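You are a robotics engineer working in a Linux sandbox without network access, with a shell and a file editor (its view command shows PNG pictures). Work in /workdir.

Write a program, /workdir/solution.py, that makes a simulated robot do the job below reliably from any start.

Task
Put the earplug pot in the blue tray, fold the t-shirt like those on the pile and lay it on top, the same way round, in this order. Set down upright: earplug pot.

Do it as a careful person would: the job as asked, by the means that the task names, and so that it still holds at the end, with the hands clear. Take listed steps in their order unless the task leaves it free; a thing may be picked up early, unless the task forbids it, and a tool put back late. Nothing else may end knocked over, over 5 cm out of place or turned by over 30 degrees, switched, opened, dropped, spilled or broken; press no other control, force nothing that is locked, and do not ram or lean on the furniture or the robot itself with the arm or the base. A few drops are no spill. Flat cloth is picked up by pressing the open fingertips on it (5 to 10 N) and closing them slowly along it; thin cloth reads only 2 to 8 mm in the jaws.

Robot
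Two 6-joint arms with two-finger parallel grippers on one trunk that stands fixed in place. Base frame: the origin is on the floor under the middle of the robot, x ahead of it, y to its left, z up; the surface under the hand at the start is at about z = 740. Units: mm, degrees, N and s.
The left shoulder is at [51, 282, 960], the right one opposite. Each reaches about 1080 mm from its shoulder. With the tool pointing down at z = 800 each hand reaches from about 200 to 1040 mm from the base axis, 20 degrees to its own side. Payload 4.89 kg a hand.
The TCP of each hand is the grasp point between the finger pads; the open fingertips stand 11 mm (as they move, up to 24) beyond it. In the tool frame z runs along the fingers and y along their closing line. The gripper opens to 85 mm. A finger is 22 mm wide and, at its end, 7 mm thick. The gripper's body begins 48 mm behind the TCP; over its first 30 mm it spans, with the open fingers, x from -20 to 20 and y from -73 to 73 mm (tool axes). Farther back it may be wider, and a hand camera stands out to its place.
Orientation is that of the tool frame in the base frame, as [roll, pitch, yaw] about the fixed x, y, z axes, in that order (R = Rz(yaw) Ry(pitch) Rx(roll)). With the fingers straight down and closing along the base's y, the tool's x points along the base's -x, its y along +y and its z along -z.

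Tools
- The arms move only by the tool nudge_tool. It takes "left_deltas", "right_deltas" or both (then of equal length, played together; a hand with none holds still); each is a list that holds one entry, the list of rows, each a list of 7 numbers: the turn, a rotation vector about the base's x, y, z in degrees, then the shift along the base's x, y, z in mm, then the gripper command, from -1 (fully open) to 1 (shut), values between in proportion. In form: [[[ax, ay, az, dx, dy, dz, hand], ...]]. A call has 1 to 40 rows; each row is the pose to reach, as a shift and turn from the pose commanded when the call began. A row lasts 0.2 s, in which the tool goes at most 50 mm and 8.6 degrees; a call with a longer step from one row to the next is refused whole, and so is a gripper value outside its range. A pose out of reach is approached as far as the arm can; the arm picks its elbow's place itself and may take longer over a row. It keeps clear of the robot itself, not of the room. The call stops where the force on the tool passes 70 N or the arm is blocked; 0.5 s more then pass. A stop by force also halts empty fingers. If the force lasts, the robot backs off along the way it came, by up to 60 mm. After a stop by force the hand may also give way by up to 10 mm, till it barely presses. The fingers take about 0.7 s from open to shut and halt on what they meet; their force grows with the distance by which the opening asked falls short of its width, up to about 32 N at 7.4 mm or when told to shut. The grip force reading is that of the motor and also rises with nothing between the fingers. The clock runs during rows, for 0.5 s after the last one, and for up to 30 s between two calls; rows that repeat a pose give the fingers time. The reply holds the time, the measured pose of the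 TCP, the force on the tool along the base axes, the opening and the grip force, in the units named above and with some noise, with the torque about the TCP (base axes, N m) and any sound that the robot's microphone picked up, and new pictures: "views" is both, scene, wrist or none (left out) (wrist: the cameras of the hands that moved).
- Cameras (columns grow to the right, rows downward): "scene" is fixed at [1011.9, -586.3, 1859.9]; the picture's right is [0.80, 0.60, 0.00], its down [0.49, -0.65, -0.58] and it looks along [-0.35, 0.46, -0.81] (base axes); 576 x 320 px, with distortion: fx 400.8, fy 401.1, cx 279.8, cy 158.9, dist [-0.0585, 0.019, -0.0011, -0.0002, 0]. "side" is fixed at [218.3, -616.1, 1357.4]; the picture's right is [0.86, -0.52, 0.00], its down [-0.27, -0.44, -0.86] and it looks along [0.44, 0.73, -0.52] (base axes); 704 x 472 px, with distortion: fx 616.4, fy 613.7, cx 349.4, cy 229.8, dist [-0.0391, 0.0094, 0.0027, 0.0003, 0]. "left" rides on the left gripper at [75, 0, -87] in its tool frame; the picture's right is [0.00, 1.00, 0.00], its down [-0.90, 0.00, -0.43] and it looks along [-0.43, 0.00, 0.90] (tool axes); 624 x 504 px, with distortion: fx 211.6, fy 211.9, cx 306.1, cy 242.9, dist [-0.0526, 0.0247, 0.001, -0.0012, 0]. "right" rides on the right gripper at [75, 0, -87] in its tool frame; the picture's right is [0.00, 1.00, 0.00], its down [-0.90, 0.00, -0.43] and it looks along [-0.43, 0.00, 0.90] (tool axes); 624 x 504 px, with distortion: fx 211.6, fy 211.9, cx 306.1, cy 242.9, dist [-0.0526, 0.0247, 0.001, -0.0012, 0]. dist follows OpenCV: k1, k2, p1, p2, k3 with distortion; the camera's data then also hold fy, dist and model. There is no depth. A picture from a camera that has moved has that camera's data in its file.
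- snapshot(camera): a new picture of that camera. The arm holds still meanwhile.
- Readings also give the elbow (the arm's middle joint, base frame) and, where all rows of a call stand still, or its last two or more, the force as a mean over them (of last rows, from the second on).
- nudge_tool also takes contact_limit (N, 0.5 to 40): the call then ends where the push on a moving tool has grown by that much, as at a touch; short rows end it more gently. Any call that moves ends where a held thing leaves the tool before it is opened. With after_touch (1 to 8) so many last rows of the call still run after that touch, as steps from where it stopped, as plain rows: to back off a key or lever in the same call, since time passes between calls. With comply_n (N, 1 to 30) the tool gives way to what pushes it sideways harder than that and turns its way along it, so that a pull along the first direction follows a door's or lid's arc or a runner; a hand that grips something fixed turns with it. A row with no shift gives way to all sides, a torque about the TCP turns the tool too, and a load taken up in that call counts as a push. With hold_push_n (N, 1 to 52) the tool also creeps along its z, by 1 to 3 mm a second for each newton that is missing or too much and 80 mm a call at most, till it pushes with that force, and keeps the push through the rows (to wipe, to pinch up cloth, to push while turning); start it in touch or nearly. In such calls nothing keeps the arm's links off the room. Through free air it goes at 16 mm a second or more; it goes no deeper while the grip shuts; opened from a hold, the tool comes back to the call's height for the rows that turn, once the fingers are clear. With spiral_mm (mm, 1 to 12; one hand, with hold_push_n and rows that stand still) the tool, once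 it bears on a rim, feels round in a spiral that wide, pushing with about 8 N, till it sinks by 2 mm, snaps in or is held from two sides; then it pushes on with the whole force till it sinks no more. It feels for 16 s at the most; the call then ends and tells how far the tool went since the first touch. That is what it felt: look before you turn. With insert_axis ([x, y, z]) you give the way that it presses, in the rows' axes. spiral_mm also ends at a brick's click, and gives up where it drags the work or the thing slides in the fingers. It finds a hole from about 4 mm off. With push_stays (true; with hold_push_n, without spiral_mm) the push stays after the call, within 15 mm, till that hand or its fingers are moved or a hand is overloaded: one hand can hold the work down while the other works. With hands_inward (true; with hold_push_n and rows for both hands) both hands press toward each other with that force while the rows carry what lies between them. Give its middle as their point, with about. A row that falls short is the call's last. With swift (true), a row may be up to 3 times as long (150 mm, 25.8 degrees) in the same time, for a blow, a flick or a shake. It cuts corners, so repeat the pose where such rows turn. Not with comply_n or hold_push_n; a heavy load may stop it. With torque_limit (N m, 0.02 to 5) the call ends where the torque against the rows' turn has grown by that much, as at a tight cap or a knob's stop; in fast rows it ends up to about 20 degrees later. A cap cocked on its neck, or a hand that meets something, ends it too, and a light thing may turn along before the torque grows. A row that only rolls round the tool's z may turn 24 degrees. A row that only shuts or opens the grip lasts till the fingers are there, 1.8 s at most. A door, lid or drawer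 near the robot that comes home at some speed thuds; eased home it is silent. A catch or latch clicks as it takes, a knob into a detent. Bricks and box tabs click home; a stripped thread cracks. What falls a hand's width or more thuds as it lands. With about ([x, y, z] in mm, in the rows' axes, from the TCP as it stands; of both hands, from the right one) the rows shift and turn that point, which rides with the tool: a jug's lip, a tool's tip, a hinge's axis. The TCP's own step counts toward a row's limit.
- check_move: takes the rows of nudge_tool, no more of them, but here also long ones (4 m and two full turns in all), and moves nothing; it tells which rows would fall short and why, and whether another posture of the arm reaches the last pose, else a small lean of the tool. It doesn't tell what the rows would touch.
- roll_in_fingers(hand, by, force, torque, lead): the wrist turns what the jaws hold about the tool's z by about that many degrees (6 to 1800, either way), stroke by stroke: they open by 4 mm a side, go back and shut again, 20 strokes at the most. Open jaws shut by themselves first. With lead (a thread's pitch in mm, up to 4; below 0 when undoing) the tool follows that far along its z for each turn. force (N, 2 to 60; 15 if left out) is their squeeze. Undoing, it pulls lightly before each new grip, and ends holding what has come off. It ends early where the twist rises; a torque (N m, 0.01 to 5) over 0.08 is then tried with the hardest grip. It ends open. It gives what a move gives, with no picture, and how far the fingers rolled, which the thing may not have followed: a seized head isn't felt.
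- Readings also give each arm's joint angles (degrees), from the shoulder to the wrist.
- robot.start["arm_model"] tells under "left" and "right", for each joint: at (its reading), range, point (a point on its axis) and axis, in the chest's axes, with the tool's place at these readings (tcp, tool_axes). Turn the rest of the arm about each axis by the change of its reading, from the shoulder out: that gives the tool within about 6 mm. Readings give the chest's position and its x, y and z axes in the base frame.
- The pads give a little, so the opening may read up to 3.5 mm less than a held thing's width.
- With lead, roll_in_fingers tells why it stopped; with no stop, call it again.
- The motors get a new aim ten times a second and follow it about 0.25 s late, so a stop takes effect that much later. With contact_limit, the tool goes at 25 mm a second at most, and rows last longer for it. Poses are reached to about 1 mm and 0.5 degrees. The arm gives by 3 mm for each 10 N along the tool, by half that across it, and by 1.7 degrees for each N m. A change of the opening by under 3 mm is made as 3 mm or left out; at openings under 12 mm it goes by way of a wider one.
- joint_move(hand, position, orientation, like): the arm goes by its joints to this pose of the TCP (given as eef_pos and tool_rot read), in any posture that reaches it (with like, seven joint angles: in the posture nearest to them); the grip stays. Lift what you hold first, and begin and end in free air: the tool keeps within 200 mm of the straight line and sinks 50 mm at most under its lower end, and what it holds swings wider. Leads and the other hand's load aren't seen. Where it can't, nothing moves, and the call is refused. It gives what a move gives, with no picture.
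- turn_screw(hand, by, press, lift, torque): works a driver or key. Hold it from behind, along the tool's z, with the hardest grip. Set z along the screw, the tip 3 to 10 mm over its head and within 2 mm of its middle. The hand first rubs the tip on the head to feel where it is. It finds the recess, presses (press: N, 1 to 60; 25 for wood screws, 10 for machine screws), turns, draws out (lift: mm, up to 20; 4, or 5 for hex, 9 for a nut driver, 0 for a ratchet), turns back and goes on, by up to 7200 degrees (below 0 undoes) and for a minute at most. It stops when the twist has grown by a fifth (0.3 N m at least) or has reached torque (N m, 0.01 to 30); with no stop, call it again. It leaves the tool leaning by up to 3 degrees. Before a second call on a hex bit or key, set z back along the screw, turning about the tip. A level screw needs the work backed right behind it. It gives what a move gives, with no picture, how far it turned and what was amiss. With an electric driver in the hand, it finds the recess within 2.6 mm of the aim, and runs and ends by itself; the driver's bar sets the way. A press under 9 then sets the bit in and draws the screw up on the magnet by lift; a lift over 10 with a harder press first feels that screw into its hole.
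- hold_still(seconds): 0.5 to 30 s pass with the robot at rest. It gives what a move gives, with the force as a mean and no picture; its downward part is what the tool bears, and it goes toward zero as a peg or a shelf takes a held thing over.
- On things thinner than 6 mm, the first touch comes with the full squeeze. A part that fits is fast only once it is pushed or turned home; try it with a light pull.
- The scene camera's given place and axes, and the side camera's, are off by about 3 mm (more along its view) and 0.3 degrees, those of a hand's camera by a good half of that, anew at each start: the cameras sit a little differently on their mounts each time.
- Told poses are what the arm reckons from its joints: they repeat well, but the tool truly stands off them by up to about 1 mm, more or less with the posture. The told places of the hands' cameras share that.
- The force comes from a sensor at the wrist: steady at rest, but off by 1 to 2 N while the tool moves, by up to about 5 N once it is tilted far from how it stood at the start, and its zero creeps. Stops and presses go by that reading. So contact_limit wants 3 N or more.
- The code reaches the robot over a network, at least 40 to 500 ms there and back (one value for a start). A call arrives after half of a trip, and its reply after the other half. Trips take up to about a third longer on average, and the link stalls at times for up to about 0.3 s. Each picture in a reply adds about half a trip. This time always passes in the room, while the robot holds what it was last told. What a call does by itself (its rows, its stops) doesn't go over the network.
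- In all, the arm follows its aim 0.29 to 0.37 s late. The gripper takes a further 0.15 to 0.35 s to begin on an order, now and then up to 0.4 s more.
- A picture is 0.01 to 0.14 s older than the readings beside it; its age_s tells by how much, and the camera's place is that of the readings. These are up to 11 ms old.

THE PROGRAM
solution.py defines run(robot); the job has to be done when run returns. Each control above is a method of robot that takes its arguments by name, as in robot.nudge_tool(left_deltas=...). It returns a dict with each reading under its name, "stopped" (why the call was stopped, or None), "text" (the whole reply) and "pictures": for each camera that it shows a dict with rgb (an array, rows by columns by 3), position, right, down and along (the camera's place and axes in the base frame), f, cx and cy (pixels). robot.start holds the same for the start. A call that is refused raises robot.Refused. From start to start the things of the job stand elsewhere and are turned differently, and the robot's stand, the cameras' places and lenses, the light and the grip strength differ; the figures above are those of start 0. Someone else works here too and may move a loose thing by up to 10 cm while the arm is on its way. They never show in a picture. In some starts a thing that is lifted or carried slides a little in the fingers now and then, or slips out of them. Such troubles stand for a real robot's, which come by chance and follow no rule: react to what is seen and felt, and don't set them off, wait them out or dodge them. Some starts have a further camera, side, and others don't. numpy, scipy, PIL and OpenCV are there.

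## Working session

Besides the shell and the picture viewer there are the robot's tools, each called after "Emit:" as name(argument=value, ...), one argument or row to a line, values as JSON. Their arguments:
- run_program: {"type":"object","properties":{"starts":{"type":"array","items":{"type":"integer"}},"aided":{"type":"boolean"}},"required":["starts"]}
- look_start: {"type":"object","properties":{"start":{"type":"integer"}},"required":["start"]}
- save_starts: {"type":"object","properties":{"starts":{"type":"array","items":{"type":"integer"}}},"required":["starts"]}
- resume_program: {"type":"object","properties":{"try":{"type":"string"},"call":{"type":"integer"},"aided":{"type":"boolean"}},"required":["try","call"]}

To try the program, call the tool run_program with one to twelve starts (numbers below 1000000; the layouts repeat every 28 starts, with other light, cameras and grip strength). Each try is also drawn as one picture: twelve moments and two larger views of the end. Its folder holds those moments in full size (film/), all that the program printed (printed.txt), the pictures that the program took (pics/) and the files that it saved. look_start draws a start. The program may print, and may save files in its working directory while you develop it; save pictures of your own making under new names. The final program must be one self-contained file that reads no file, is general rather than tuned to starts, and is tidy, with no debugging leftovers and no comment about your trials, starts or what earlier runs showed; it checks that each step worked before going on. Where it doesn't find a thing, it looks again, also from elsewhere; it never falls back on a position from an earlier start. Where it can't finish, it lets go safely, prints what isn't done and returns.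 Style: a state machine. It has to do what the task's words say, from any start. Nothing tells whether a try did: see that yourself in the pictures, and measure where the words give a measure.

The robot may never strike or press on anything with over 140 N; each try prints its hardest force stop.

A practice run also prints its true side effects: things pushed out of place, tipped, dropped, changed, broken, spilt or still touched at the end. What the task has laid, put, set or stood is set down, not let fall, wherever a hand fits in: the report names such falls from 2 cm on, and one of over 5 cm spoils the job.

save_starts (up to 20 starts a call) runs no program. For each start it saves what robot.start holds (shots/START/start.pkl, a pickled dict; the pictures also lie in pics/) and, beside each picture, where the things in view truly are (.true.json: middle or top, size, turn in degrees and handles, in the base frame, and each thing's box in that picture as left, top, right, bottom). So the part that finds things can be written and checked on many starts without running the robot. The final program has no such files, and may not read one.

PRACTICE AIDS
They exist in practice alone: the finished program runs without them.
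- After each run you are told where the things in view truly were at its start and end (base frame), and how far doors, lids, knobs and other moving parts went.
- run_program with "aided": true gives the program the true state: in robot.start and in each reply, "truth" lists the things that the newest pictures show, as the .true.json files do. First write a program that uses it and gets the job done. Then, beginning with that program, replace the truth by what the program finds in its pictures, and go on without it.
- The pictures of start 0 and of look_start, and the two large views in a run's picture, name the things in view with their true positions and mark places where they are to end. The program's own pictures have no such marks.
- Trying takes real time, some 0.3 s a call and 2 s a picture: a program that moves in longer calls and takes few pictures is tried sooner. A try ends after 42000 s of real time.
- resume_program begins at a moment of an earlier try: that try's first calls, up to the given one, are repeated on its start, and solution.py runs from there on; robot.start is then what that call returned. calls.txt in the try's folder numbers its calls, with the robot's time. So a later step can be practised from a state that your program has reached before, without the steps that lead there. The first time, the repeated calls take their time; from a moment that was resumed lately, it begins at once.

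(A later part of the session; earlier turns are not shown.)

Emit:
run_program(
  starts=[0,1,2,3,4,5,7,8,9,10,12,13],
  aided=true,
)

```text
start 0: the program ran to its end; ended at 138 s after 44 calls; force stops 0; side effects: none; picture: runs/008_start0/film.png
truly, at the start (base frame, mm): earplug pot middle [800.0, -77.0, 766.0], turned -107.0 degrees; tray top [749.0, -209.0, 744.0], turned -67.0 degrees; small t-shirt middle [587.0, 254.0, 742.0], its own corners (two of the hem, then the upper outer ends) [[340.0, 55.0, 742.0], [316.0, 419.0, 742.0], [695.0, 537.0, 743.0], [732.0, -11.0, 743.0]], the middle of its top edge [810.0, 270.0, 742.0], 100% lying open; folded t-shirt middle [497.0, -256.0, 792.0], turned -84.0 degrees; folded t-shirt middle [504.0, -244.0, 771.0], turned -83.0 degrees; folded t-shirt middle [499.0, -253.0, 750.0], turned -85.0 degrees; blue tray middle [749.0, -209.0, 757.0], turned -67.0 degrees
truly, at the end (base frame, mm): earplug pot middle [750.0, -208.0, 770.0], turned -117.0 degrees; tray top [749.0, -209.0, 744.0], turned -67.0 degrees; small t-shirt middle [476.0, -260.0, 814.0], its own corners (two of the hem, then the upper outer ends) [[547.0, -191.0, 806.0], [564.0, -311.0, 807.0], [547.0, -245.0, 807.0], [536.0, -275.0, 829.0]], the middle of its top edge [609.0, -241.0, 804.0], 30% lying open; folded t-shirt middle [497.0, -256.0, 792.0], turned -84.0 degrees; folded t-shirt middle [504.0, -244.0, 771.0], turned -83.0 degrees; folded t-shirt middle [499.0, -253.0, 750.0], turned -85.0 degrees; blue tray middle [749.0, -209.0, 757.0], turned -67.0 degrees

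start 1: the program ran to its end; ended at 146 s after 43 calls; force stops 0; side effects: none; picture: runs/008_start1/film.png
truly, at the start (base frame, mm): earplug pot middle [820.0, -6.0, 766.0], turned -150.0 degrees; tray top [698.0, -205.0, 744.0], turned -90.0 degrees; small t-shirt middle [680.0, 362.0, 742.0], its own corners (two of the hem, then the upper outer ends) [[417.0, 185.0, 742.0], [424.0, 549.0, 742.0], [813.0, 633.0, 743.0], [801.0, 85.0, 742.0]], the middle of its top edge [904.0, 357.0, 742.0], 100% lying open; blue tray middle [698.0, -205.0, 757.0], turned -90.0 degrees; folded t-shirt middle [482.0, -114.0, 792.0], turned -91.0 degrees; folded t-shirt middle [487.0, -108.0, 771.0], turned -90.0 degrees; folded t-shirt middle [480.0, -117.0, 750.0], turned -92.0 degrees; carton middle [1000.0, -250.0, 810.0], turned -94.0 degrees
truly, at the end (base frame, mm): earplug pot middle [698.0, -203.0, 770.0], turned -149.0 degrees; tray top [698.0, -205.0, 744.0], turned -90.0 degrees; small t-shirt middle [457.0, -111.0, 817.0], its own corners (two of the hem, then the upper outer ends) [[529.0, -89.0, 817.0], [543.0, -189.0, 809.0], [527.0, -110.0, 808.0], [440.0, -102.0, 811.0]], the middle of its top edge [601.0, -106.0, 804.0], 29% lying open; folded t-shirt middle [482.0, -114.0, 792.0], turned -91.0 degrees; folded t-shirt middle [487.0, -108.0, 771.0], turned -90.0 degrees; folded t-shirt middle [480.0, -117.0, 750.0], turned -92.0 degrees; blue tray middle [698.0, -205.0, 757.0], turned -90.0 degrees

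start 2: the program ran to its end; ended at 141 s after 42 calls; force stops 0; side effects: none; picture: runs/008_start2/film.png
truly, at the start (base frame, mm): earplug pot middle [733.0, -162.0, 766.0], turned -133.0 degrees; tray top [772.0, -320.0, 744.0], turned -98.0 degrees; small t-shirt middle [638.0, 222.0, 742.0], its own corners (two of the hem, then the upper outer ends) [[378.0, 40.0, 742.0], [379.0, 405.0, 742.0], [765.0, 496.0, 743.0], [764.0, -53.0, 743.0]], the middle of its top edge [862.0, 221.0, 742.0], 100% lying open; folded t-shirt middle [511.0, -250.0, 792.0], turned -91.0 degrees; folded t-shirt middle [516.0, -244.0, 771.0], turned -90.0 degrees; folded t-shirt middle [510.0, -253.0, 750.0], turned -92.0 degrees; blue tray middle [772.0, -320.0, 757.0], turned -98.0 degrees
truly, at the end (base frame, mm): earplug pot middle [773.0, -321.0, 770.0], turned -132.0 degrees; tray top [772.0, -320.0, 744.0], turned -98.0 degrees; small t-shirt middle [630.0, 221.0, 747.0], its own corners (two of the hem, then the upper outer ends) [[379.0, 180.0, 756.0], [385.0, 274.0, 753.0], [714.0, 206.0, 763.0], [758.0, 248.0, 752.0]], the middle of its top edge [852.0, 219.0, 742.0], 56% lying open; folded t-shirt middle [511.0, -250.0, 792.0], turned -91.0 degrees; folded t-shirt middle [516.0, -244.0, 771.0], turned -90.0 degrees; folded t-shirt middle [510.0, -253.0, 750.0], turned -92.0 degrees; blue tray middle [772.0, -320.0, 757.0], turned -98.0 degrees
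  return _methods._mean(a, axis=axis, dtype=dtype,
  ret = ret.dtype.type(ret / rcount)
Not done: fold_side keeps failing

start 3: the program ran to its end; ended at 139 s after 39 calls; force stops 0; side effects: none; picture: runs/008_start3/film.png
truly, at the start (base frame, mm): earplug pot middle [638.0, -101.0, 766.0], turned 96.0 degrees; tray top [863.0, -170.0, 744.0], turned -84.0 degrees; small t-shirt middle [686.0, 234.0, 742.0], its own corners (two of the hem, then the upper outer ends) [[418.0, 65.0, 742.0], [435.0, 429.0, 742.0], [826.0, 503.0, 743.0], [800.0, -46.0, 742.0]], the middle of its top edge [910.0, 224.0, 742.0], 100% lying open; folded t-shirt middle [521.0, -281.0, 792.0], turned -85.0 degrees; folded t-shirt middle [528.0, -271.0, 771.0], turned -84.0 degrees; folded t-shirt middle [524.0, -280.0, 750.0], turned -87.0 degrees; blue tray middle [863.0, -170.0, 757.0], turned -84.0 degrees; carton middle [1050.0, -400.0, 810.0], turned -94.0 degrees
truly, at the end (base frame, mm): earplug pot middle [860.0, -172.0, 770.0], turned 76.0 degrees; tray top [863.0, -170.0, 744.0], turned -84.0 degrees; small t-shirt middle [503.0, -288.0, 814.0], its own corners (two of the hem, then the upper outer ends) [[593.0, -213.0, 807.0], [607.0, -360.0, 808.0], [563.0, -269.0, 809.0], [556.0, -309.0, 818.0]], the middle of its top edge [632.0, -270.0, 804.0], 31% lying open; folded t-shirt middle [521.0, -281.0, 792.0], turned -85.0 degrees; folded t-shirt middle [528.0, -271.0, 771.0], turned -84.0 degrees; folded t-shirt middle [524.0, -280.0, 750.0], turned -87.0 degrees

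start 4: the program ran to its end; ended at 145 s after 49 calls; force stops 0; side effects: none; picture: runs/008_start4/film.png
truly, at the start (base frame, mm): earplug pot middle [803.0, -99.0, 766.0], turned 36.0 degrees; tray top [819.0, -235.0, 744.0], turned -86.0 degrees; small t-shirt middle [669.0, 282.0, 742.0], its own corners (two of the hem, then the upper outer ends) [[400.0, 114.0, 742.0], [419.0, 478.0, 742.0], [810.0, 550.0, 743.0], [781.0, 2.0, 743.0]], the middle of its top edge [893.0, 271.0, 742.0], 100% lying open; folded t-shirt middle [547.0, -110.0, 792.0], turned -93.0 degrees; folded t-shirt middle [551.0, -106.0, 771.0], turned -92.0 degrees; folded t-shirt middle [545.0, -114.0, 750.0], turned -94.0 degrees; blue tray middle [819.0, -235.0, 757.0], turned -86.0 degrees
truly, at the end (base frame, mm): earplug pot middle [818.0, -234.0, 770.0], turned 108.0 degrees; tray top [819.0, -235.0, 744.0], turned -86.0 degrees; small t-shirt middle [527.0, -113.0, 815.0], its own corners (two of the hem, then the upper outer ends) [[607.0, -62.0, 807.0], [608.0, -188.0, 808.0], [601.0, -97.0, 817.0], [584.0, -142.0, 823.0]], the middle of its top edge [661.0, -111.0, 804.0], 31% lying open; folded t-shirt middle [547.0, -110.0, 792.0], turned -93.0 degrees; folded t-shirt middle [551.0, -106.0, 771.0], turned -92.0 degrees; folded t-shirt middle [545.0, -114.0, 750.0], turned -94.0 degrees; blue tray middle [819.0, -235.0, 757.0], turned -86.0 degrees

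start 5: the program ran to its end; ended at 129 s after 37 calls; force stops 0; side effects: none; picture: runs/008_start5/film.png
truly, at the start (base frame, mm): earplug pot middle [928.0, -233.0, 766.0], turned -62.0 degrees; tray top [754.0, -304.0, 744.0], turned 75.0 degrees; small t-shirt middle [633.0, 183.0, 742.0], its own corners (two of the hem, then the upper outer ends) [[367.0, 10.0, 742.0], [380.0, 374.0, 742.0], [770.0, 452.0, 743.0], [750.0, -96.0, 743.0]], the middle of its top edge [857.0, 174.0, 742.0], 100% lying open; folded t-shirt middle [520.0, -308.0, 792.0], turned -88.0 degrees; blue tray middle [754.0, -304.0, 757.0], turned 75.0 degrees; folded t-shirt middle [527.0, -300.0, 771.0], turned -87.0 degrees; folded t-shirt middle [520.0, -309.0, 750.0], turned -89.0 degrees
truly, at the end (base frame, mm): earplug pot middle [753.0, -302.0, 770.0], turned -62.0 degrees; tray top [754.0, -304.0, 744.0], turned 75.0 degrees; small t-shirt middle [505.0, -314.0, 814.0], its own corners (two of the hem, then the upper outer ends) [[603.0, -252.0, 810.0], [607.0, -378.0, 807.0], [551.0, -308.0, 814.0], [548.0, -344.0, 818.0]], the middle of its top edge [642.0, -316.0, 802.0], 30% lying open; folded t-shirt middle [520.0, -308.0, 792.0], turned -88.0 degrees; folded t-shirt middle [527.0, -300.0, 771.0], turned -87.0 degrees; folded t-shirt middle [520.0, -309.0, 750.0], turned -89.0 degrees; blue tray middle [754.0, -304.0, 757.0], turned 75.0 degrees

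start 7: the program ran to its end; ended at 136 s after 42 calls; force stops 0; side effects: none; picture: runs/008_start7/film.png
truly, at the start (base frame, mm): earplug pot middle [898.0, -224.0, 766.0], turned -129.0 degrees; tray top [803.0, -370.0, 744.0], turned -75.0 degrees; small t-shirt middle [703.0, 130.0, 742.0], its own corners (two of the hem, then the upper outer ends) [[437.0, -44.0, 742.0], [450.0, 321.0, 742.0], [839.0, 399.0, 743.0], [820.0, -149.0, 743.0]], the middle of its top edge [927.0, 122.0, 742.0], 100% lying open; folded t-shirt middle [578.0, -292.0, 792.0], turned -92.0 degrees; folded t-shirt middle [582.0, -288.0, 771.0], turned -91.0 degrees; blue tray middle [803.0, -370.0, 757.0], turned -75.0 degrees; folded t-shirt middle [576.0, -296.0, 750.0], turned -93.0 degrees
truly, at the end (base frame, mm): earplug pot middle [805.0, -371.0, 770.0], turned -128.0 degrees; tray top [803.0, -370.0, 744.0], turned -75.0 degrees; small t-shirt middle [558.0, -297.0, 814.0], its own corners (two of the hem, then the upper outer ends) [[660.0, -227.0, 815.0], [662.0, -373.0, 809.0], [624.0, -270.0, 807.0], [614.0, -323.0, 822.0]], the middle of its top edge [683.0, -305.0, 804.0], 29% lying open; folded t-shirt middle [578.0, -292.0, 792.0], turned -92.0 degrees; folded t-shirt middle [582.0, -288.0, 771.0], turned -91.0 degrees; folded t-shirt middle [576.0, -296.0, 750.0], turned -93.0 degrees; blue tray middle [803.0, -370.0, 757.0], turned -75.0 degrees

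start 8: the program ran to its end; ended at 125 s after 39 calls; force stops 0; side effects: none; picture: runs/008_start8/film.png
truly, at the start (base frame, mm): earplug pot middle [739.0, 54.0, 766.0], turned 106.0 degrees; tray top [910.0, -103.0, 744.0], turned -87.0 degrees; small t-shirt middle [759.0, 300.0, 742.0], its own corners (two of the hem, then the upper outer ends) [[499.0, 117.0, 742.0], [499.0, 482.0, 743.0], [886.0, 574.0, 743.0], [886.0, 25.0, 743.0]], the middle of its top edge [983.0, 300.0, 742.0], 100% lying open; folded t-shirt middle [645.0, -171.0, 792.0], turned -102.0 degrees; folded t-shirt middle [650.0, -176.0, 771.0], turned -101.0 degrees; folded t-shirt middle [644.0, -179.0, 750.0], turned -104.0 degrees
truly, at the end (base frame, mm): earplug pot middle [914.0, -101.0, 770.0], turned 92.0 degrees; tray top [910.0, -103.0, 744.0], turned -87.0 degrees; small t-shirt middle [622.0, -175.0, 813.0], its own corners (two of the hem, then the upper outer ends) [[738.0, -138.0, 811.0], [717.0, -260.0, 807.0], [684.0, -164.0, 807.0], [658.0, -219.0, 822.0]], the middle of its top edge [746.0, -205.0, 804.0], 30% lying open; folded t-shirt middle [645.0, -171.0, 792.0], turned -102.0 degrees; folded t-shirt middle [650.0, -176.0, 771.0], turned -101.0 degrees; folded t-shirt middle [644.0, -179.0, 750.0], turned -104.0 degrees; blue tray middle [910.0, -103.0, 757.0], turned -87.0 degrees

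start 9: the program ran to its end; ended at 121 s after 40 calls; force stops 0; side effects: none; picture: runs/008_start9/film.png
truly, at the start (base frame, mm): earplug pot middle [789.0, -69.0, 766.0], turned 152.0 degrees; tray top [771.0, -194.0, 744.0], turned -96.0 degrees; small t-shirt middle [595.0, 275.0, 742.0], its own corners (two of the hem, then the upper outer ends) [[325.0, 109.0, 742.0], [347.0, 473.0, 742.0], [738.0, 542.0, 743.0], [705.0, -6.0, 743.0]], the middle of its top edge [819.0, 262.0, 742.0], 100% lying open; folded t-shirt middle [501.0, -198.0, 792.0], turned -97.0 degrees; folded t-shirt middle [505.0, -198.0, 771.0], turned -96.0 degrees; folded t-shirt middle [499.0, -205.0, 750.0], turned -98.0 degrees; blue tray middle [771.0, -194.0, 757.0], turned -96.0 degrees
truly, at the end (base frame, mm): earplug pot middle [773.0, -196.0, 770.0], turned 112.0 degrees; tray top [771.0, -194.0, 744.0], turned -96.0 degrees; small t-shirt middle [482.0, -204.0, 814.0], its own corners (two of the hem, then the upper outer ends) [[572.0, -157.0, 811.0], [554.0, -269.0, 807.0], [567.0, -197.0, 808.0], [530.0, -237.0, 825.0]], the middle of its top edge [617.0, -221.0, 804.0], 31% lying open; folded t-shirt middle [501.0, -198.0, 792.0], turned -97.0 degrees; folded t-shirt middle [505.0, -198.0, 771.0], turned -96.0 degrees; folded t-shirt middle [499.0, -205.0, 750.0], turned -98.0 degrees; blue tray middle [771.0, -194.0, 757.0], turned -96.0 degrees

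start 10: the program ran to its end; ended at 148 s after 40 calls; force stops 0; side effects: none; picture: runs/008_start10/film.png
truly, at the start (base frame, mm): earplug pot middle [686.0, -187.0, 766.0], turned -9.0 degrees; tray top [916.0, -151.0, 744.0], turned 82.0 degrees; small t-shirt middle [685.0, 170.0, 742.0], its own corners (two of the hem, then the upper outer ends) [[437.0, -28.0, 742.0], [414.0, 336.0, 742.0], [794.0, 452.0, 743.0], [829.0, -96.0, 743.0]], the middle of its top edge [909.0, 184.0, 742.0], 100% lying open; folded t-shirt middle [585.0, -369.0, 792.0], turned -104.0 degrees; folded t-shirt middle [590.0, -372.0, 771.0], turned -103.0 degrees; folded t-shirt middle [583.0, -375.0, 750.0], turned -106.0 degrees; blue tray middle [916.0, -151.0, 757.0], turned 82.0 degrees
truly, at the end (base frame, mm): earplug pot middle [922.0, -150.0, 770.0], turned -12.0 degrees; tray top [916.0, -151.0, 744.0], turned 82.0 degrees; small t-shirt middle [571.0, -364.0, 815.0], its own corners (two of the hem, then the upper outer ends) [[661.0, -328.0, 806.0], [639.0, -463.0, 807.0], [639.0, -374.0, 823.0], [619.0, -381.0, 824.0]], the middle of its top edge [702.0, -399.0, 802.0], 31% lying open; folded t-shirt middle [585.0, -369.0, 792.0], turned -104.0 degrees; folded t-shirt middle [590.0, -372.0, 771.0], turned -103.0 degrees; folded t-shirt middle [583.0, -375.0, 750.0], turned -106.0 degrees

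start 12: the program ran to its end; ended at 137 s after 40 calls; force stops 0; side effects: none; picture: runs/008_start12/film.png
truly, at the start (base frame, mm): earplug pot middle [740.0, -71.0, 766.0], turned -66.0 degrees; tray top [849.0, -263.0, 744.0], turned -64.0 degrees; small t-shirt middle [683.0, 259.0, 742.0], its own corners (two of the hem, then the upper outer ends) [[410.0, 98.0, 742.0], [439.0, 462.0, 742.0], [832.0, 522.0, 743.0], [787.0, -25.0, 742.0]], the middle of its top edge [906.0, 241.0, 742.0], 100% lying open; folded t-shirt middle [574.0, -233.0, 792.0], turned -97.0 degrees; folded t-shirt middle [579.0, -233.0, 771.0], turned -96.0 degrees; folded t-shirt middle [573.0, -240.0, 750.0], turned -99.0 degrees; blue tray middle [849.0, -263.0, 757.0], turned -64.0 degrees; carton middle [1050.0, -350.0, 810.0], turned -94.0 degrees
truly, at the end (base frame, mm): earplug pot middle [841.0, -270.0, 770.0], turned -65.0 degrees; tray top [849.0, -263.0, 744.0], turned -64.0 degrees; small t-shirt middle [563.0, -241.0, 814.0], its own corners (two of the hem, then the upper outer ends) [[662.0, -187.0, 812.0], [650.0, -294.0, 810.0], [627.0, -226.0, 807.0], [610.0, -287.0, 822.0]], the middle of its top edge [695.0, -269.0, 799.0], 31% lying open; folded t-shirt middle [574.0, -233.0, 792.0], turned -97.0 degrees; folded t-shirt middle [579.0, -233.0, 771.0], turned -96.0 degrees; folded t-shirt middle [573.0, -240.0, 750.0], turned -99.0 degrees; blue tray middle [849.0, -263.0, 757.0], turned -64.0 degrees

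start 13: the program ran to its end; ended at 129 s after 38 calls; force stops 0; side effects: none; picture: runs/008_start13/film.png
truly, at the start (base frame, mm): earplug pot middle [827.0, -234.0, 766.0], turned 160.0 degrees; tray top [824.0, -369.0, 744.0], turned -78.0 degrees; small t-shirt middle [689.0, 161.0, 742.0], its own corners (two of the hem, then the upper outer ends) [[430.0, -23.0, 742.0], [428.0, 342.0, 742.0], [814.0, 436.0, 743.0], [817.0, -113.0, 742.0]], the middle of its top edge [913.0, 162.0, 742.0], 100% lying open; folded t-shirt middle [589.0, -362.0, 792.0], turned -92.0 degrees; folded t-shirt middle [593.0, -358.0, 771.0], turned -91.0 degrees; folded t-shirt middle [587.0, -366.0, 750.0], turned -93.0 degrees; blue tray middle [824.0, -369.0, 757.0], turned -78.0 degrees
truly, at the end (base frame, mm): earplug pot middle [825.0, -367.0, 770.0], turned 170.0 degrees; tray top [824.0, -369.0, 744.0], turned -78.0 degrees; small t-shirt middle [560.0, -363.0, 814.0], its own corners (two of the hem, then the upper outer ends) [[649.0, -311.0, 810.0], [649.0, -453.0, 806.0], [623.0, -334.0, 809.0], [607.0, -388.0, 825.0]], the middle of its top edge [698.0, -361.0, 804.0], 31% lying open; folded t-shirt middle [588.0, -362.0, 792.0], turned -92.0 degrees; folded t-shirt middle [593.0, -358.0, 771.0], turned -91.0 degrees; folded t-shirt middle [587.0, -366.0, 750.0], turned -93.0 degrees; blue tray middle [824.0, -369.0, 757.0], turned -78.0 degrees
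```

```bash
cd /workdir/runs; for k in 0 1 3 4 5 7 8 9 10 12 13; do echo "--- $k"; grep -E "(side|strip|pack|turned|first|final|stopped)" 008_start$k/log.txt | grep -v "==" | grep -v over | cut -c1-210 | sed -e 's/{.name.*//' ; done | head -120
```

```text
--- 0
  t=2.2 (8) aside: r [539,-413,1049] d[0,0,0] s441 F[0.0,0.2,0.7] w85.0 g0.0 
  t=20.5 (83) set: r [748,-208,762] d[0,0,13] s609 F[-0.2,0.2,0.8] w33.2 g19.2 stopped in row 11 (right hand): the force on the tool changed by as much as was asked; the
side -1 0.97 [325.2, 172.5] 4.1 {-1: (113.0, 113.0, 110.1), 1: (182.2, 182.5, 272.8)} ({cen: [586,222,744], cor: [[811,114,747],[696,477,742],[317,356,742],[340,64,750]], top: 775, own: [[340,129,750],[317,356,
side 1 1.42 [323.2, 173.5] 4.9 {-1: (110.5, 112.8, 112.7), 1: (97.0, 100.0, 99.3)} ({cen: [585,191,747], cor: [[809,118,747],[800,297,750],[321,266,753],[338,68,750]], top: 786, own: [[338,134,750],[331,197,757
strip [568.7, 188.0] 4.9 489.9 211.4
  t=81.9 (2410) pack: l [750,199,1029] d[0,0,0] s656 F[0.5,-0.4,0.7] w85.0 g0.1 | r [541,-256,1049] d[0,0,0] s466 F[0.7,0.1,0.7] w85.0 g0.0 
pack [693.6, 198.6] 6.5 (253.7, 210.8) 0.92 (6.4, 1.27, 0.42, 1.71) ({cen: [686,199,752], cor: [[819,120,746],[807,299,748],[565,284,761],[588,83,750]], top: 778, own: [[792,175,747],[776,254,746],[742,179,758]
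  t=95.5 (3133) turned: l [634,169,838] d[-54,0,-191] s611 F[0.3,-0.2,-0.1] w85.0 g0.1 | r [541,-256,1049] d[0,0,0] s466 F[-0.1,-0.3,0.8] w85.0 g0.0 stopped in row 4 (left hand): the held thing left the tool; t
  t=98.7 (3148) turned: l [758,169,1069] d[-1,0,0] s688 F[-0.2,-0.4,0.3] w85.0 g0.0 | r [541,-256,1049] d[0,0,0] s466 F[-0.2,-0.4,0.5] w85.0 g0.1 
  t=101.0 (3158) turned: l [689,259,1069] d[1,1,0] s602 F[0.3,-0.3,0.4] w85.0 g0.0 | r [540,-257,1049] d[-1,0,0] s466 F[-0.3,0.0,0.5] w85.0 g0.0 
turned [625.4, 162.4] -173.1 (257.4, 207.4) 0.92 (6.5, 0.82, 0.49, 1.71) ({cen: [641,165,752], cor: [[763,83,762],[738,280,749],[506,242,745],[520,63,749]], top: 778, own: [[534,184,746],[555,115,746],[585,179,
first 137.9 last -106.7
final (-144.4, 127.7, -119.9, 118.2) ([7.1, -2.0], 1.68) ({cen: [474,-261,815], cor: [[610,-356,800],[580,-140,806],[346,-182,818],[373,-367,816]], top: 839, own: [[544,-192,806],[562,-311,810],[546,-245,809],[
final (-142.5, 129.1, -120.0, 119.1) ([11.6, 1.0], 1.48) ({cen: [476,-260,814], cor: [[613,-355,799],[582,-139,804],[348,-182,821],[374,-366,819]], top: 837, own: [[547,-191,806],[564,-311,807],[547,-245,807],[
--- 1
  t=2.1 (8) aside: r [525,-276,1049] d[0,0,0] s448 F[-0.4,-0.2,0.2] w85.3 g0.1 
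  t=24.6 (104) set: r [695,-203,761] d[1,0,12] s559 F[0.2,-0.1,1.0] w33.2 g16.5 stopped in row 11 (right hand): the force on the tool changed by as much as was asked; the
side -1 0.94 [414.2, 197.1] -1.01 {-1: (87.9, 78.4, 69.6), 1: (179.5, 181.3, 270.8)} ({cen: [671,227,747], cor: [[910,130,747],[806,464,742],[417,377,742],[419,112,756]], top: 786, own: [[439,195,750],[417,377,
side 1 1.82 [415.4, 198.0] 0.46 {-1: (86.9, 80.9, 76.5), 1: (110.7, 110.6, 108.7)} ({cen: [668,203,749], cor: [[909,135,748],[886,295,751],[415,306,750],[418,115,755]], top: 785, own: [[436,199,748],[418,251,75
strip [656.2, 214.3] 1.43 480.9 191.1
  t=90.8 (3215) pack: l [761,215,1030] d[0,0,1] s661 F[0.2,0.1,-0.5] w85.3 g0.1 | r [522,-113,1049] d[0,0,0] s507 F[-0.1,-0.2,0.3] w84.8 g0.0 
pack [704.5, 215.0] 1.45 (245.6, 200.4) 0.91 (7.8, 0.95, 0.73, 1.45) ({cen: [692,208,755], cor: [[843,148,746],[812,308,749],[582,308,752],[592,118,763]], top: 786, own: [[796,204,744],[806,259,747],[732,176,75
  t=106.7 (4245) turned: l [689,195,1026] d[0,0,-3] s603 F[0.0,-0.1,-0.1] w85.3 g0.1 | r [522,-113,1049] d[0,0,0] s507 F[0.0,-0.2,0.0] w84.8 g0.0 
turned [622.2, 198.9] 161.4 (248.4, 190.8) 0.90 (7.3, 1.60, 1.11, 1.50) ({cen: [639,198,754], cor: [[760,245,766],[520,308,746],[491,150,750],[707,68,752]], top: 788, own: [[543,238,743],[520,194,748],[613,239,
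first 137.4 last -102.2
final (-142.5, 131.9, -118.4, 105.3) ([13.5, 13.0], -3.2) ({cen: [457,-114,818], cor: [[617,-54,797],[352,-28,829],[353,-206,824],[577,-233,802]], top: 845, own: [[529,-91,817],[543,-190,809],[528,-112,808],[44
final (-142.8, 132.8, -116.3, 107.3) ([13.0, 19.5], -3.3) ({cen: [457,-111,817], cor: [[619,-50,796],[351,-26,826],[354,-204,826],[580,-228,810]], top: 843, own: [[529,-89,817],[543,-189,809],[527,-110,808],[44
--- 3
  t=2.1 (9) aside: r [623,-438,1049] d[0,0,0] s515 F[-0.1,0.2,0.2] w85.2 g0.1 
  t=23.5 (102) set: r [860,-172,761] d[0,0,12] s728 F[-0.6,0.5,1.8] w33.1 g20.6 stopped in row 11 (right hand): the force on the tool changed by as much as was asked; the
side -1 0.97 [421.9, 187.3] -2.5 {-1: (104.4, 106.7, 108.5), 1: (180.0, 180.4, 271.0)} ({cen: [681,205,744], cor: [[819,445,742],[429,369,742],[417,86,742],[892,70,745]], top: 769, own: [[425,150,757],[429,369,
side 1 1.48 [419.7, 188.5] -2.1 {-1: (104.9, 107.2, 110.9), 1: (97.9, 101.9, 103.9)} ({cen: [677,176,747], cor: [[899,265,749],[423,282,752],[415,87,742],[891,74,744]], top: 777, own: [[424,151,757],[426,219,75
strip [663.4, 176.6] -2.2 485.3 210.3
  t=92.3 (3016) pack: l [800,173,1028] d[0,0,-1] s708 F[0.0,-0.3,-0.3] w85.2 g0.0 | r [562,-283,1049] d[0,0,0] s477 F[-0.2,0.3,0.7] w85.2 g0.1 
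pack [745.7, 175.7] -0.12 (242.5, 211.2) 0.93 (6.4, 0.74, 0.93, 1.63) ({cen: [737,175,752], cor: [[857,84,743],[857,276,744],[628,279,764],[631,76,762]], top: 777, own: [[852,128,746],[848,221,745],[765,144,769
  t=108.7 (4083) turned: l [720,127,1026] d[-1,1,-3] s654 F[-0.4,-0.3,0.0] w85.2 g0.1 | r [562,-282,1049] d[0,1,0] s477 F[-0.4,0.0,0.5] w85.2 g0.0 
turned [664.6, 128.1] -175.3 (243.6, 207.6) 0.92 (6.6, 0.66, 0.79, 1.78) ({cen: [674,130,751], cor: [[791,36,764],[770,233,765],[547,210,742],[564,19,745]], top: 778, own: [[554,162,747],[572,84,745],[644,153,7
first 137.3 last -99.8
final (-140.2, 128.3, -129.0, 117.1) ([2.6, -0.5], -0.21) ({cen: [503,-288,814], cor: [[629,-395,801],[609,-167,810],[379,-202,825],[402,-395,829]], top: 837, own: [[593,-213,807],[607,-360,808],[563,-269,809],
--- 4
  t=1.8 (8) aside: r [589,-269,1049] d[0,0,0] s503 F[1.0,-0.1,-0.5] w85.1 g0.0 
  t=34.9 (150) set: r [818,-234,761] d[0,0,12] s670 F[-0.3,0.2,1.7] w33.1 g23.8 stopped in row 11 (right hand): the force on the tool changed by as much as was asked; the
side -1 0.70 [382.7, 215.9] 2.7 {-1: (103.3, 105.6, 107.5), 1: (180.9, 181.4, 272.4)} ({cen: [643,257,744], cor: [[869,151,742],[759,508,742],[376,396,742],[391,113,742]], top: 775, own: [[392,173,751],[376,396
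side 1 1.91 [379.0, 219.7] 3.0 {-1: (102.8, 106.0, 109.0), 1: (100.8, 102.2, 101.9)} ({cen: [641,230,747], cor: [[867,157,742],[858,330,746],[379,319,747],[389,119,743]], top: 774, own: [[390,179,751],[387,254,
strip [624.0, 230.0] 2.5 486.8 208.7
  t=94.9 (2517) pack: l [746,232,1029] d[0,-1,0] s643 F[-0.2,-0.2,-0.2] w85.1 g0.0 | r [588,-112,1049] d[0,0,0] s559 F[0.1,-0.1,0.4] w85.1 g0.0 
pack [690.5, 223.2] 0.92 (247.0, 220.5) 0.90 (7.2, 0.89, 0.95, 3.4) ({cen: [684,222,753], cor: [[812,139,741],[803,318,749],[570,321,766],[584,116,747]], top: 778, own: [[796,203,744],[781,290,748],[728,187,758
  t=110.3 (3292) turned: l [695,193,1028] d[-1,0,-1] s608 F[0.1,0.2,-0.5] w85.1 g0.2 | r [589,-112,1049] d[0,0,0] s559 F[-0.4,-0.5,0.6] w85.1 g0.1 
turned [629.4, 196.0] 169.2 (251.6, 213.0) 0.89 (6.9, 0.82, 1.29, 3.0) ({cen: [642,192,752], cor: [[761,273,748],[532,300,742],[505,123,751],[731,74,756]], top: 776, own: [[533,233,744],[537,148,748],[604,233,7
first 137.5 last -110.8
final (-148.1, 126.0, -123.5, 112.9) ([4.8, 2.9], -0.16) ({cen: [522,-115,816], cor: [[656,-20,807],[413,-12,820],[401,-203,826],[641,-229,802]], top: 836, own: [[604,-64,809],[604,-190,812],[595,-100,818],[577
final (-140.4, 128.4, -120.7, 116.3) ([11.9, 8.1], 0.08) ({cen: [527,-113,815], cor: [[661,-17,805],[416,-13,822],[413,-205,823],[639,-233,801]], top: 838, own: [[607,-62,807],[608,-188,808],[601,-97,817],[584,
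--- 5
  t=2.0 (8) aside: r [571,-454,1049] d[0,0,0] s470 F[0.1,0.6,-0.3] w85.2 g0.1 
  t=22.2 (100) set: r [758,-302,762] d[0,0,13] s597 F[-0.6,0.0,1.3] w33.3 g23.8 stopped in row 10 (right hand): the force on the tool changed by as much as was asked; the
side -1 0.79 [371.3, 188.1] -2.4 {-1: (102.1, 105.9, 108.0), 1: (180.3, 181.4, 271.3)} ({cen: [632,208,744], cor: [[770,448,742],[379,370,742],[367,90,742],[838,63,744]], top: 761, own: [[374,152,755],[379,370,
side 1 1.56 [368.4, 188.4] -1.61 {-1: (103.5, 106.7, 109.7), 1: (100.7, 104.8, 106.7)} ({cen: [629,181,746], cor: [[846,280,748],[373,285,751],[367,89,742],[838,69,743]], top: 773, own: [[372,150,755],[377,221,
strip [613.0, 180.4] -1.65 486.9 212.6
  t=85.2 (2725) pack: l [794,177,1029] d[0,0,0] s703 F[-0.5,1.1,0.5] w85.2 g0.1 | r [567,-309,1049] d[-1,0,0] s476 F[0.3,0.3,-1.0] w85.2 g0.0 
pack [737.5, 174.3] 0.44 (246.6, 215.1) 0.92 (6.6, 0.56, 0.95, 0.49) ({cen: [730,174,751], cor: [[843,65,750],[846,282,745],[614,276,757],[625,72,761]], top: 777, own: [[848,139,746],[832,227,745],[751,150,756]
  t=100.5 (3494) turned: l [732,115,1027] d[0,1,-2] s669 F[-1.0,0.3,0.8] w85.2 g0.0 | r [568,-309,1050] d[0,0,1] s476 F[0.1,0.5,-0.6] w85.2 g0.2 
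turned [663.8, 103.9] 168.2 (249.5, 212.8) 0.91 (6.7, 0.67, 0.90, 0.62) ({cen: [673,105,751], cor: [[797,178,760],[586,234,750],[535,23,746],[762,-15,763]], top: 776, own: [[565,159,745],[564,78,746],[656,128,7
first 152.6 last -102.8
final (-134.9, 129.2, -121.5, 111.3) ([12.5, -9.5], -2.8) ({cen: [505,-314,814], cor: [[633,-421,795],[617,-203,805],[395,-221,833],[399,-412,831]], top: 844, own: [[603,-252,810],[607,-378,807],[551,-308,814],
--- 7
  t=1.9 (8) aside: r [622,-448,1049] d[0,0,0] s515 F[1.4,0.6,-0.6] w85.2 g0.1 
  t=21.2 (88) set: r [803,-372,761] d[0,0,12] s633 F[0.4,0.2,0.6] w33.1 g29.3 stopped in row 11 (right hand): the force on the tool changed by as much as was asked; the
side -1 0.87 [441.9, 134.2] -2.7 {-1: (100.2, 104.2, 107.3), 1: (181.4, 182.4, 273.1)} ({cen: [702,155,744], cor: [[839,393,742],[449,316,742],[437,36,744],[908,11,747]], top: 766, own: [[444,102,756],[449,316,
side 1 1.71 [438.4, 135.1] -1.86 {-1: (99.7, 103.7, 107.4), 1: (102.7, 100.8, 96.3)} ({cen: [698,124,747], cor: [[922,205,750],[444,236,751],[437,38,744],[908,17,747]], top: 775, own: [[443,103,756],[445,166,75
strip [684.9, 124.3] -3.2 491.0 203.8
  t=82.9 (2828) pack: l [828,119,1029] d[0,0,0] s752 F[0.9,0.0,0.8] w84.7 g0.1 | r [620,-298,1049] d[0,-1,0] s524 F[0.8,0.0,0.4] w85.2 g0.0 
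pack [776.5, 116.7] -0.12 (245.8, 203.4) 0.91 (6.5, 0.83, 1.71, 0.63) ({cen: [766,117,752], cor: [[884,22,745],[887,213,748],[657,212,752],[663,17,746]], top: 775, own: [[881,65,745],[873,146,743],[804,72,751],
  t=98.6 (3685) turned: l [761,77,1025] d[0,1,-4] s709 F[0.1,0.3,0.1] w84.7 g0.0 | r [620,-297,1049] d[0,0,0] s524 F[0.6,-0.4,-0.1] w85.2 g0.1 
turned [702.4, 74.9] 175.4 (248.4, 201.6) 0.92 (6.5, 1.11, 1.32, 0.33) ({cen: [711,76,751], cor: [[823,164,747],[602,181,746],[580,-9,748],[810,-28,752]], top: 775, own: [[603,132,745],[602,58,744],[676,122,749
first 137.0 last -102.2
final (-138.6, 121.1, -123.5, 116.0) ([-1.5, -6.9], -0.99) ({cen: [558,-297,814], cor: [[675,-410,812],[671,-191,816],[447,-200,825],[442,-387,816]], top: 836, own: [[660,-227,815],[662,-373,809],[624,-270,807]
final (-138.8, 121.3, -123.5, 116.1) ([-1.5, -7.1], -0.84) ({cen: [558,-297,814], cor: [[675,-410,811],[671,-191,816],[447,-200,825],[442,-387,816]], top: 836, own: [[660,-227,815],[662,-373,809],[624,-270,807]
--- 8
  t=2.2 (8) aside: r [688,-323,1049] d[0,0,0] s581 F[-0.5,0.0,0.0] w85.2 g0.1 
  t=21.9 (95) set: r [915,-101,761] d[0,0,11] s766 F[-0.2,0.1,1.0] w33.6 g24.7 stopped in row 11 (right hand): the force on the tool changed by as much as was asked; the
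side -1 0.91 [478.7, 185.9] 6.0 {-1: (99.6, 102.5, 103.9), 1: (180.2, 181.3, 272.4)} ({cen: [732,243,744], cor: [[962,140,745],[832,499,742],[457,363,742],[489,85,749]], top: 775, own: [[486,153,757],[457,363,7
side 1 1.77 [475.4, 192.2] 5.8 {-1: (102.6, 104.9, 105.6), 1: (100.1, 103.0, 104.6)} ({cen: [732,215,747], cor: [[959,145,744],[943,327,746],[465,287,742],[488,89,749]], top: 775, own: [[484,157,757],[476,225,7
strip [719.0, 216.1] 5.9 486.5 207.7
  t=83.8 (2718) pack: l [756,213,1029] d[0,-1,0] s657 F[-0.1,0.3,-0.2] w84.8 g0.0 | r [687,-175,1049] d[0,0,0] s615 F[-0.4,-0.2,-0.1] w85.2 g0.1 
pack [705.2, 213.9] 6.7 (239.5, 209.4) 0.93 (6.1, 1.92, 0.69, 1.20) ({cen: [697,211,752], cor: [[829,134,757],[805,317,759],[575,299,750],[607,97,765]], top: 777, own: [[819,189,746],[810,261,744],[737,189,756]
  t=98.3 (3461) turned: l [720,194,1026] d[-1,1,-3] s630 F[0.0,0.8,0.6] w84.8 g0.2 | r [687,-175,1049] d[0,0,0] s615 F[-0.2,-0.1,0.1] w85.2 g0.0 
turned [661.3, 199.3] 157.3 (243.0, 207.4) 0.92 (6.4, 2.2, 0.45, 1.24) ({cen: [669,194,751], cor: [[800,249,766],[589,325,755],[526,149,751],[733,58,752]], top: 774, own: [[571,272,745],[554,206,744],[643,231,7
first 137.4 last -99.5
final (-140.1, 121.2, -125.0, 106.4) ([-3.6, -5.4], -3.2) ({cen: [622,-175,813], cor: [[760,-100,814],[536,-53,828],[492,-245,822],[706,-312,806]], top: 833, own: [[738,-138,811],[717,-260,807],[684,-164,807],[
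--- 9
  t=2.1 (9) aside: r [550,-361,1049] d[0,0,0] s454 F[-0.4,0.1,0.1] w85.0 g0.0 
  t=19.7 (88) set: r [770,-195,761] d[0,0,12] s635 F[0.0,-0.6,1.2] w33.6 g17.3 stopped in row 11 (right hand): the force on the tool changed by as much as was asked; the
side -1 0.85 [322.3, 190.1] -3.4 {-1: (113.1, 112.0, 107.8), 1: (180.7, 181.2, 271.2)} ({cen: [587,204,744], cor: [[796,67,746],[729,442,742],[337,371,742],[323,78,749]], top: 778, own: [[331,143,750],[337,371,
side 1 1.92 [319.9, 191.9] -2.7 {-1: (109.7, 111.7, 109.2), 1: (96.6, 99.2, 99.6)} ({cen: [582,176,747], cor: [[808,253,748],[330,285,753],[320,84,749],[795,73,746]], top: 780, own: [[329,149,750],[332,214,756]
strip [563.9, 174.9] -2.3 486.0 209.2
  t=77.5 (2488) pack: l [746,169,1028] d[0,0,-1] s660 F[-0.3,-0.5,0.5] w85.0 g0.0 | r [543,-200,1049] d[-1,0,0] s486 F[-1.2,-0.5,0.8] w85.0 g0.1 
pack [687.4, 169.7] -0.21 (252.1, 210.4) 0.92 (6.4, 0.95, 0.60, 0.69) ({cen: [680,172,752], cor: [[803,74,745],[808,261,752],[569,270,760],[570,70,766]], top: 777, own: [[782,130,747],[773,215,745],[729,141,766
  t=90.4 (3216) turned: l [678,170,836] d[-55,0,-193] s649 F[-0.5,-0.4,0.8] w85.0 g0.1 | r [543,-200,1049] d[0,0,0] s486 F[-0.4,-0.4,0.0] w85.0 g0.1 stopped in row 4 (left hand): the held thing left the tool; t
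  t=92.9 (3229) turned: l [802,170,1069] d[0,0,0] s726 F[0.1,-0.5,0.0] w85.0 g0.0 | r [543,-200,1049] d[0,0,0] s486 F[-0.5,-0.6,0.3] w85.0 g0.1 
  t=94.7 (3238) turned: l [732,260,1069] d[0,0,0] s640 F[-0.5,-1.1,0.1] w85.0 g0.2 | r [544,-200,1049] d[0,0,0] s486 F[-0.8,-0.8,0.4] w85.0 g0.1 
turned [667.8, 168.4] 173.5 (254.5, 201.5) 0.91 (6.7, 1.24, 0.82, 1.25) ({cen: [685,166,752], cor: [[804,252,767],[574,273,745],[541,102,745],[782,59,761]], top: 778, own: [[587,212,746],[592,141,746],[638,197,
first 137.8 last -105.2
final (-139.8, 129.7, -126.1, 108.4) ([11.6, -10.2], 0.21) ({cen: [482,-204,814], cor: [[616,-116,808],[386,-88,829],[360,-281,829],[591,-331,790]], top: 834, own: [[572,-157,811],[554,-269,807],[567,-197,808],
--- 10
  t=3.1 (12) aside: r [634,-525,1049] d[0,-1,0] s533 F[0.0,0.3,-0.5] w85.1 g0.1 
  t=25.3 (106) set: r [926,-149,762] d[0,1,12] s761 F[0.5,-0.3,0.2] w33.3 g19.8 stopped in row 11 (right hand): the force on the tool changed by as much as was asked; the
side -1 0.84 [423.3, 149.0] 3.3 {-1: (102.3, 105.7, 108.7), 1: (180.8, 181.6, 272.5)} ({cen: [681,195,744], cor: [[901,73,744],[794,448,742],[413,331,742],[430,51,742]], top: 762, own: [[430,114,756],[413,331,7
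side 1 1.75 [421.6, 152.5] 3.6 {-1: (104.9, 108.0, 110.8), 1: (101.7, 100.5, 97.6)} ({cen: [681,165,747], cor: [[901,77,744],[901,260,747],[417,254,744],[430,52,742]], top: 778, own: [[429,115,756],[425,196,757
strip [666.0, 163.0] 2.6 488.7 208.2
  t=93.6 (2926) pack: l [795,166,1029] d[1,0,0] s706 F[-1.0,-0.2,-0.1] w85.1 g0.0 | r [628,-368,1049] d[0,0,0] s522 F[0.5,-0.2,-0.6] w85.1 g0.0 
pack [743.4, 165.2] 6.9 (244.3, 213.3) 0.92 (6.5, 1.85, 0.52, 0.54) ({cen: [734,164,753], cor: [[858,73,750],[846,269,747],[615,256,757],[643,47,759]], top: 786, own: [[848,130,746],[832,225,747],[777,143,763],
  t=108.2 (3944) turned: l [713,146,829] d[-55,1,-200] s689 F[-0.4,0.4,-0.2] w85.1 g0.1 | r [629,-368,1049] d[0,0,0] s522 F[0.4,-0.1,-0.9] w85.1 g0.1 stopped in row 3 (left hand): the held thing left the tool; 
  t=111.5 (3958) turned: l [838,145,1069] d[0,0,0] s766 F[-0.3,0.1,0.8] w85.1 g0.1 | r [629,-368,1049] d[0,0,0] s522 F[-0.3,-0.1,-0.5] w85.1 g0.0 
  t=114.1 (3972) turned: l [769,235,1069] d[0,0,0] s678 F[-0.2,0.2,-0.2] w85.1 g0.1 | r [629,-368,1049] d[0,0,0] s522 F[0.6,-0.2,-0.5] w85.1 g0.1 
turned [710.7, 143.1] 164.9 (250.0, 208.8) 0.91 (6.5, 2.7, 0.79, 0.84) ({cen: [723,144,752], cor: [[850,217,761],[635,270,743],[578,88,748],[801,17,760]], top: 786, own: [[627,216,745],[613,128,746],[688,177,75
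first 113.8 last -103.0
final (-134.3, 127.5, -122.8, 118.7) ([15.4, 4.1], -2.1) ({cen: [571,-364,815], cor: [[715,-295,804],[488,-241,821],[445,-432,820],[659,-506,798]], top: 840, own: [[661,-328,806],[639,-463,807],[639,-374,823],[
--- 12
  t=1.9 (9) aside: r [628,-391,1050] d[0,0,1] s520 F[0.3,0.6,1.0] w85.2 g0.0 
```

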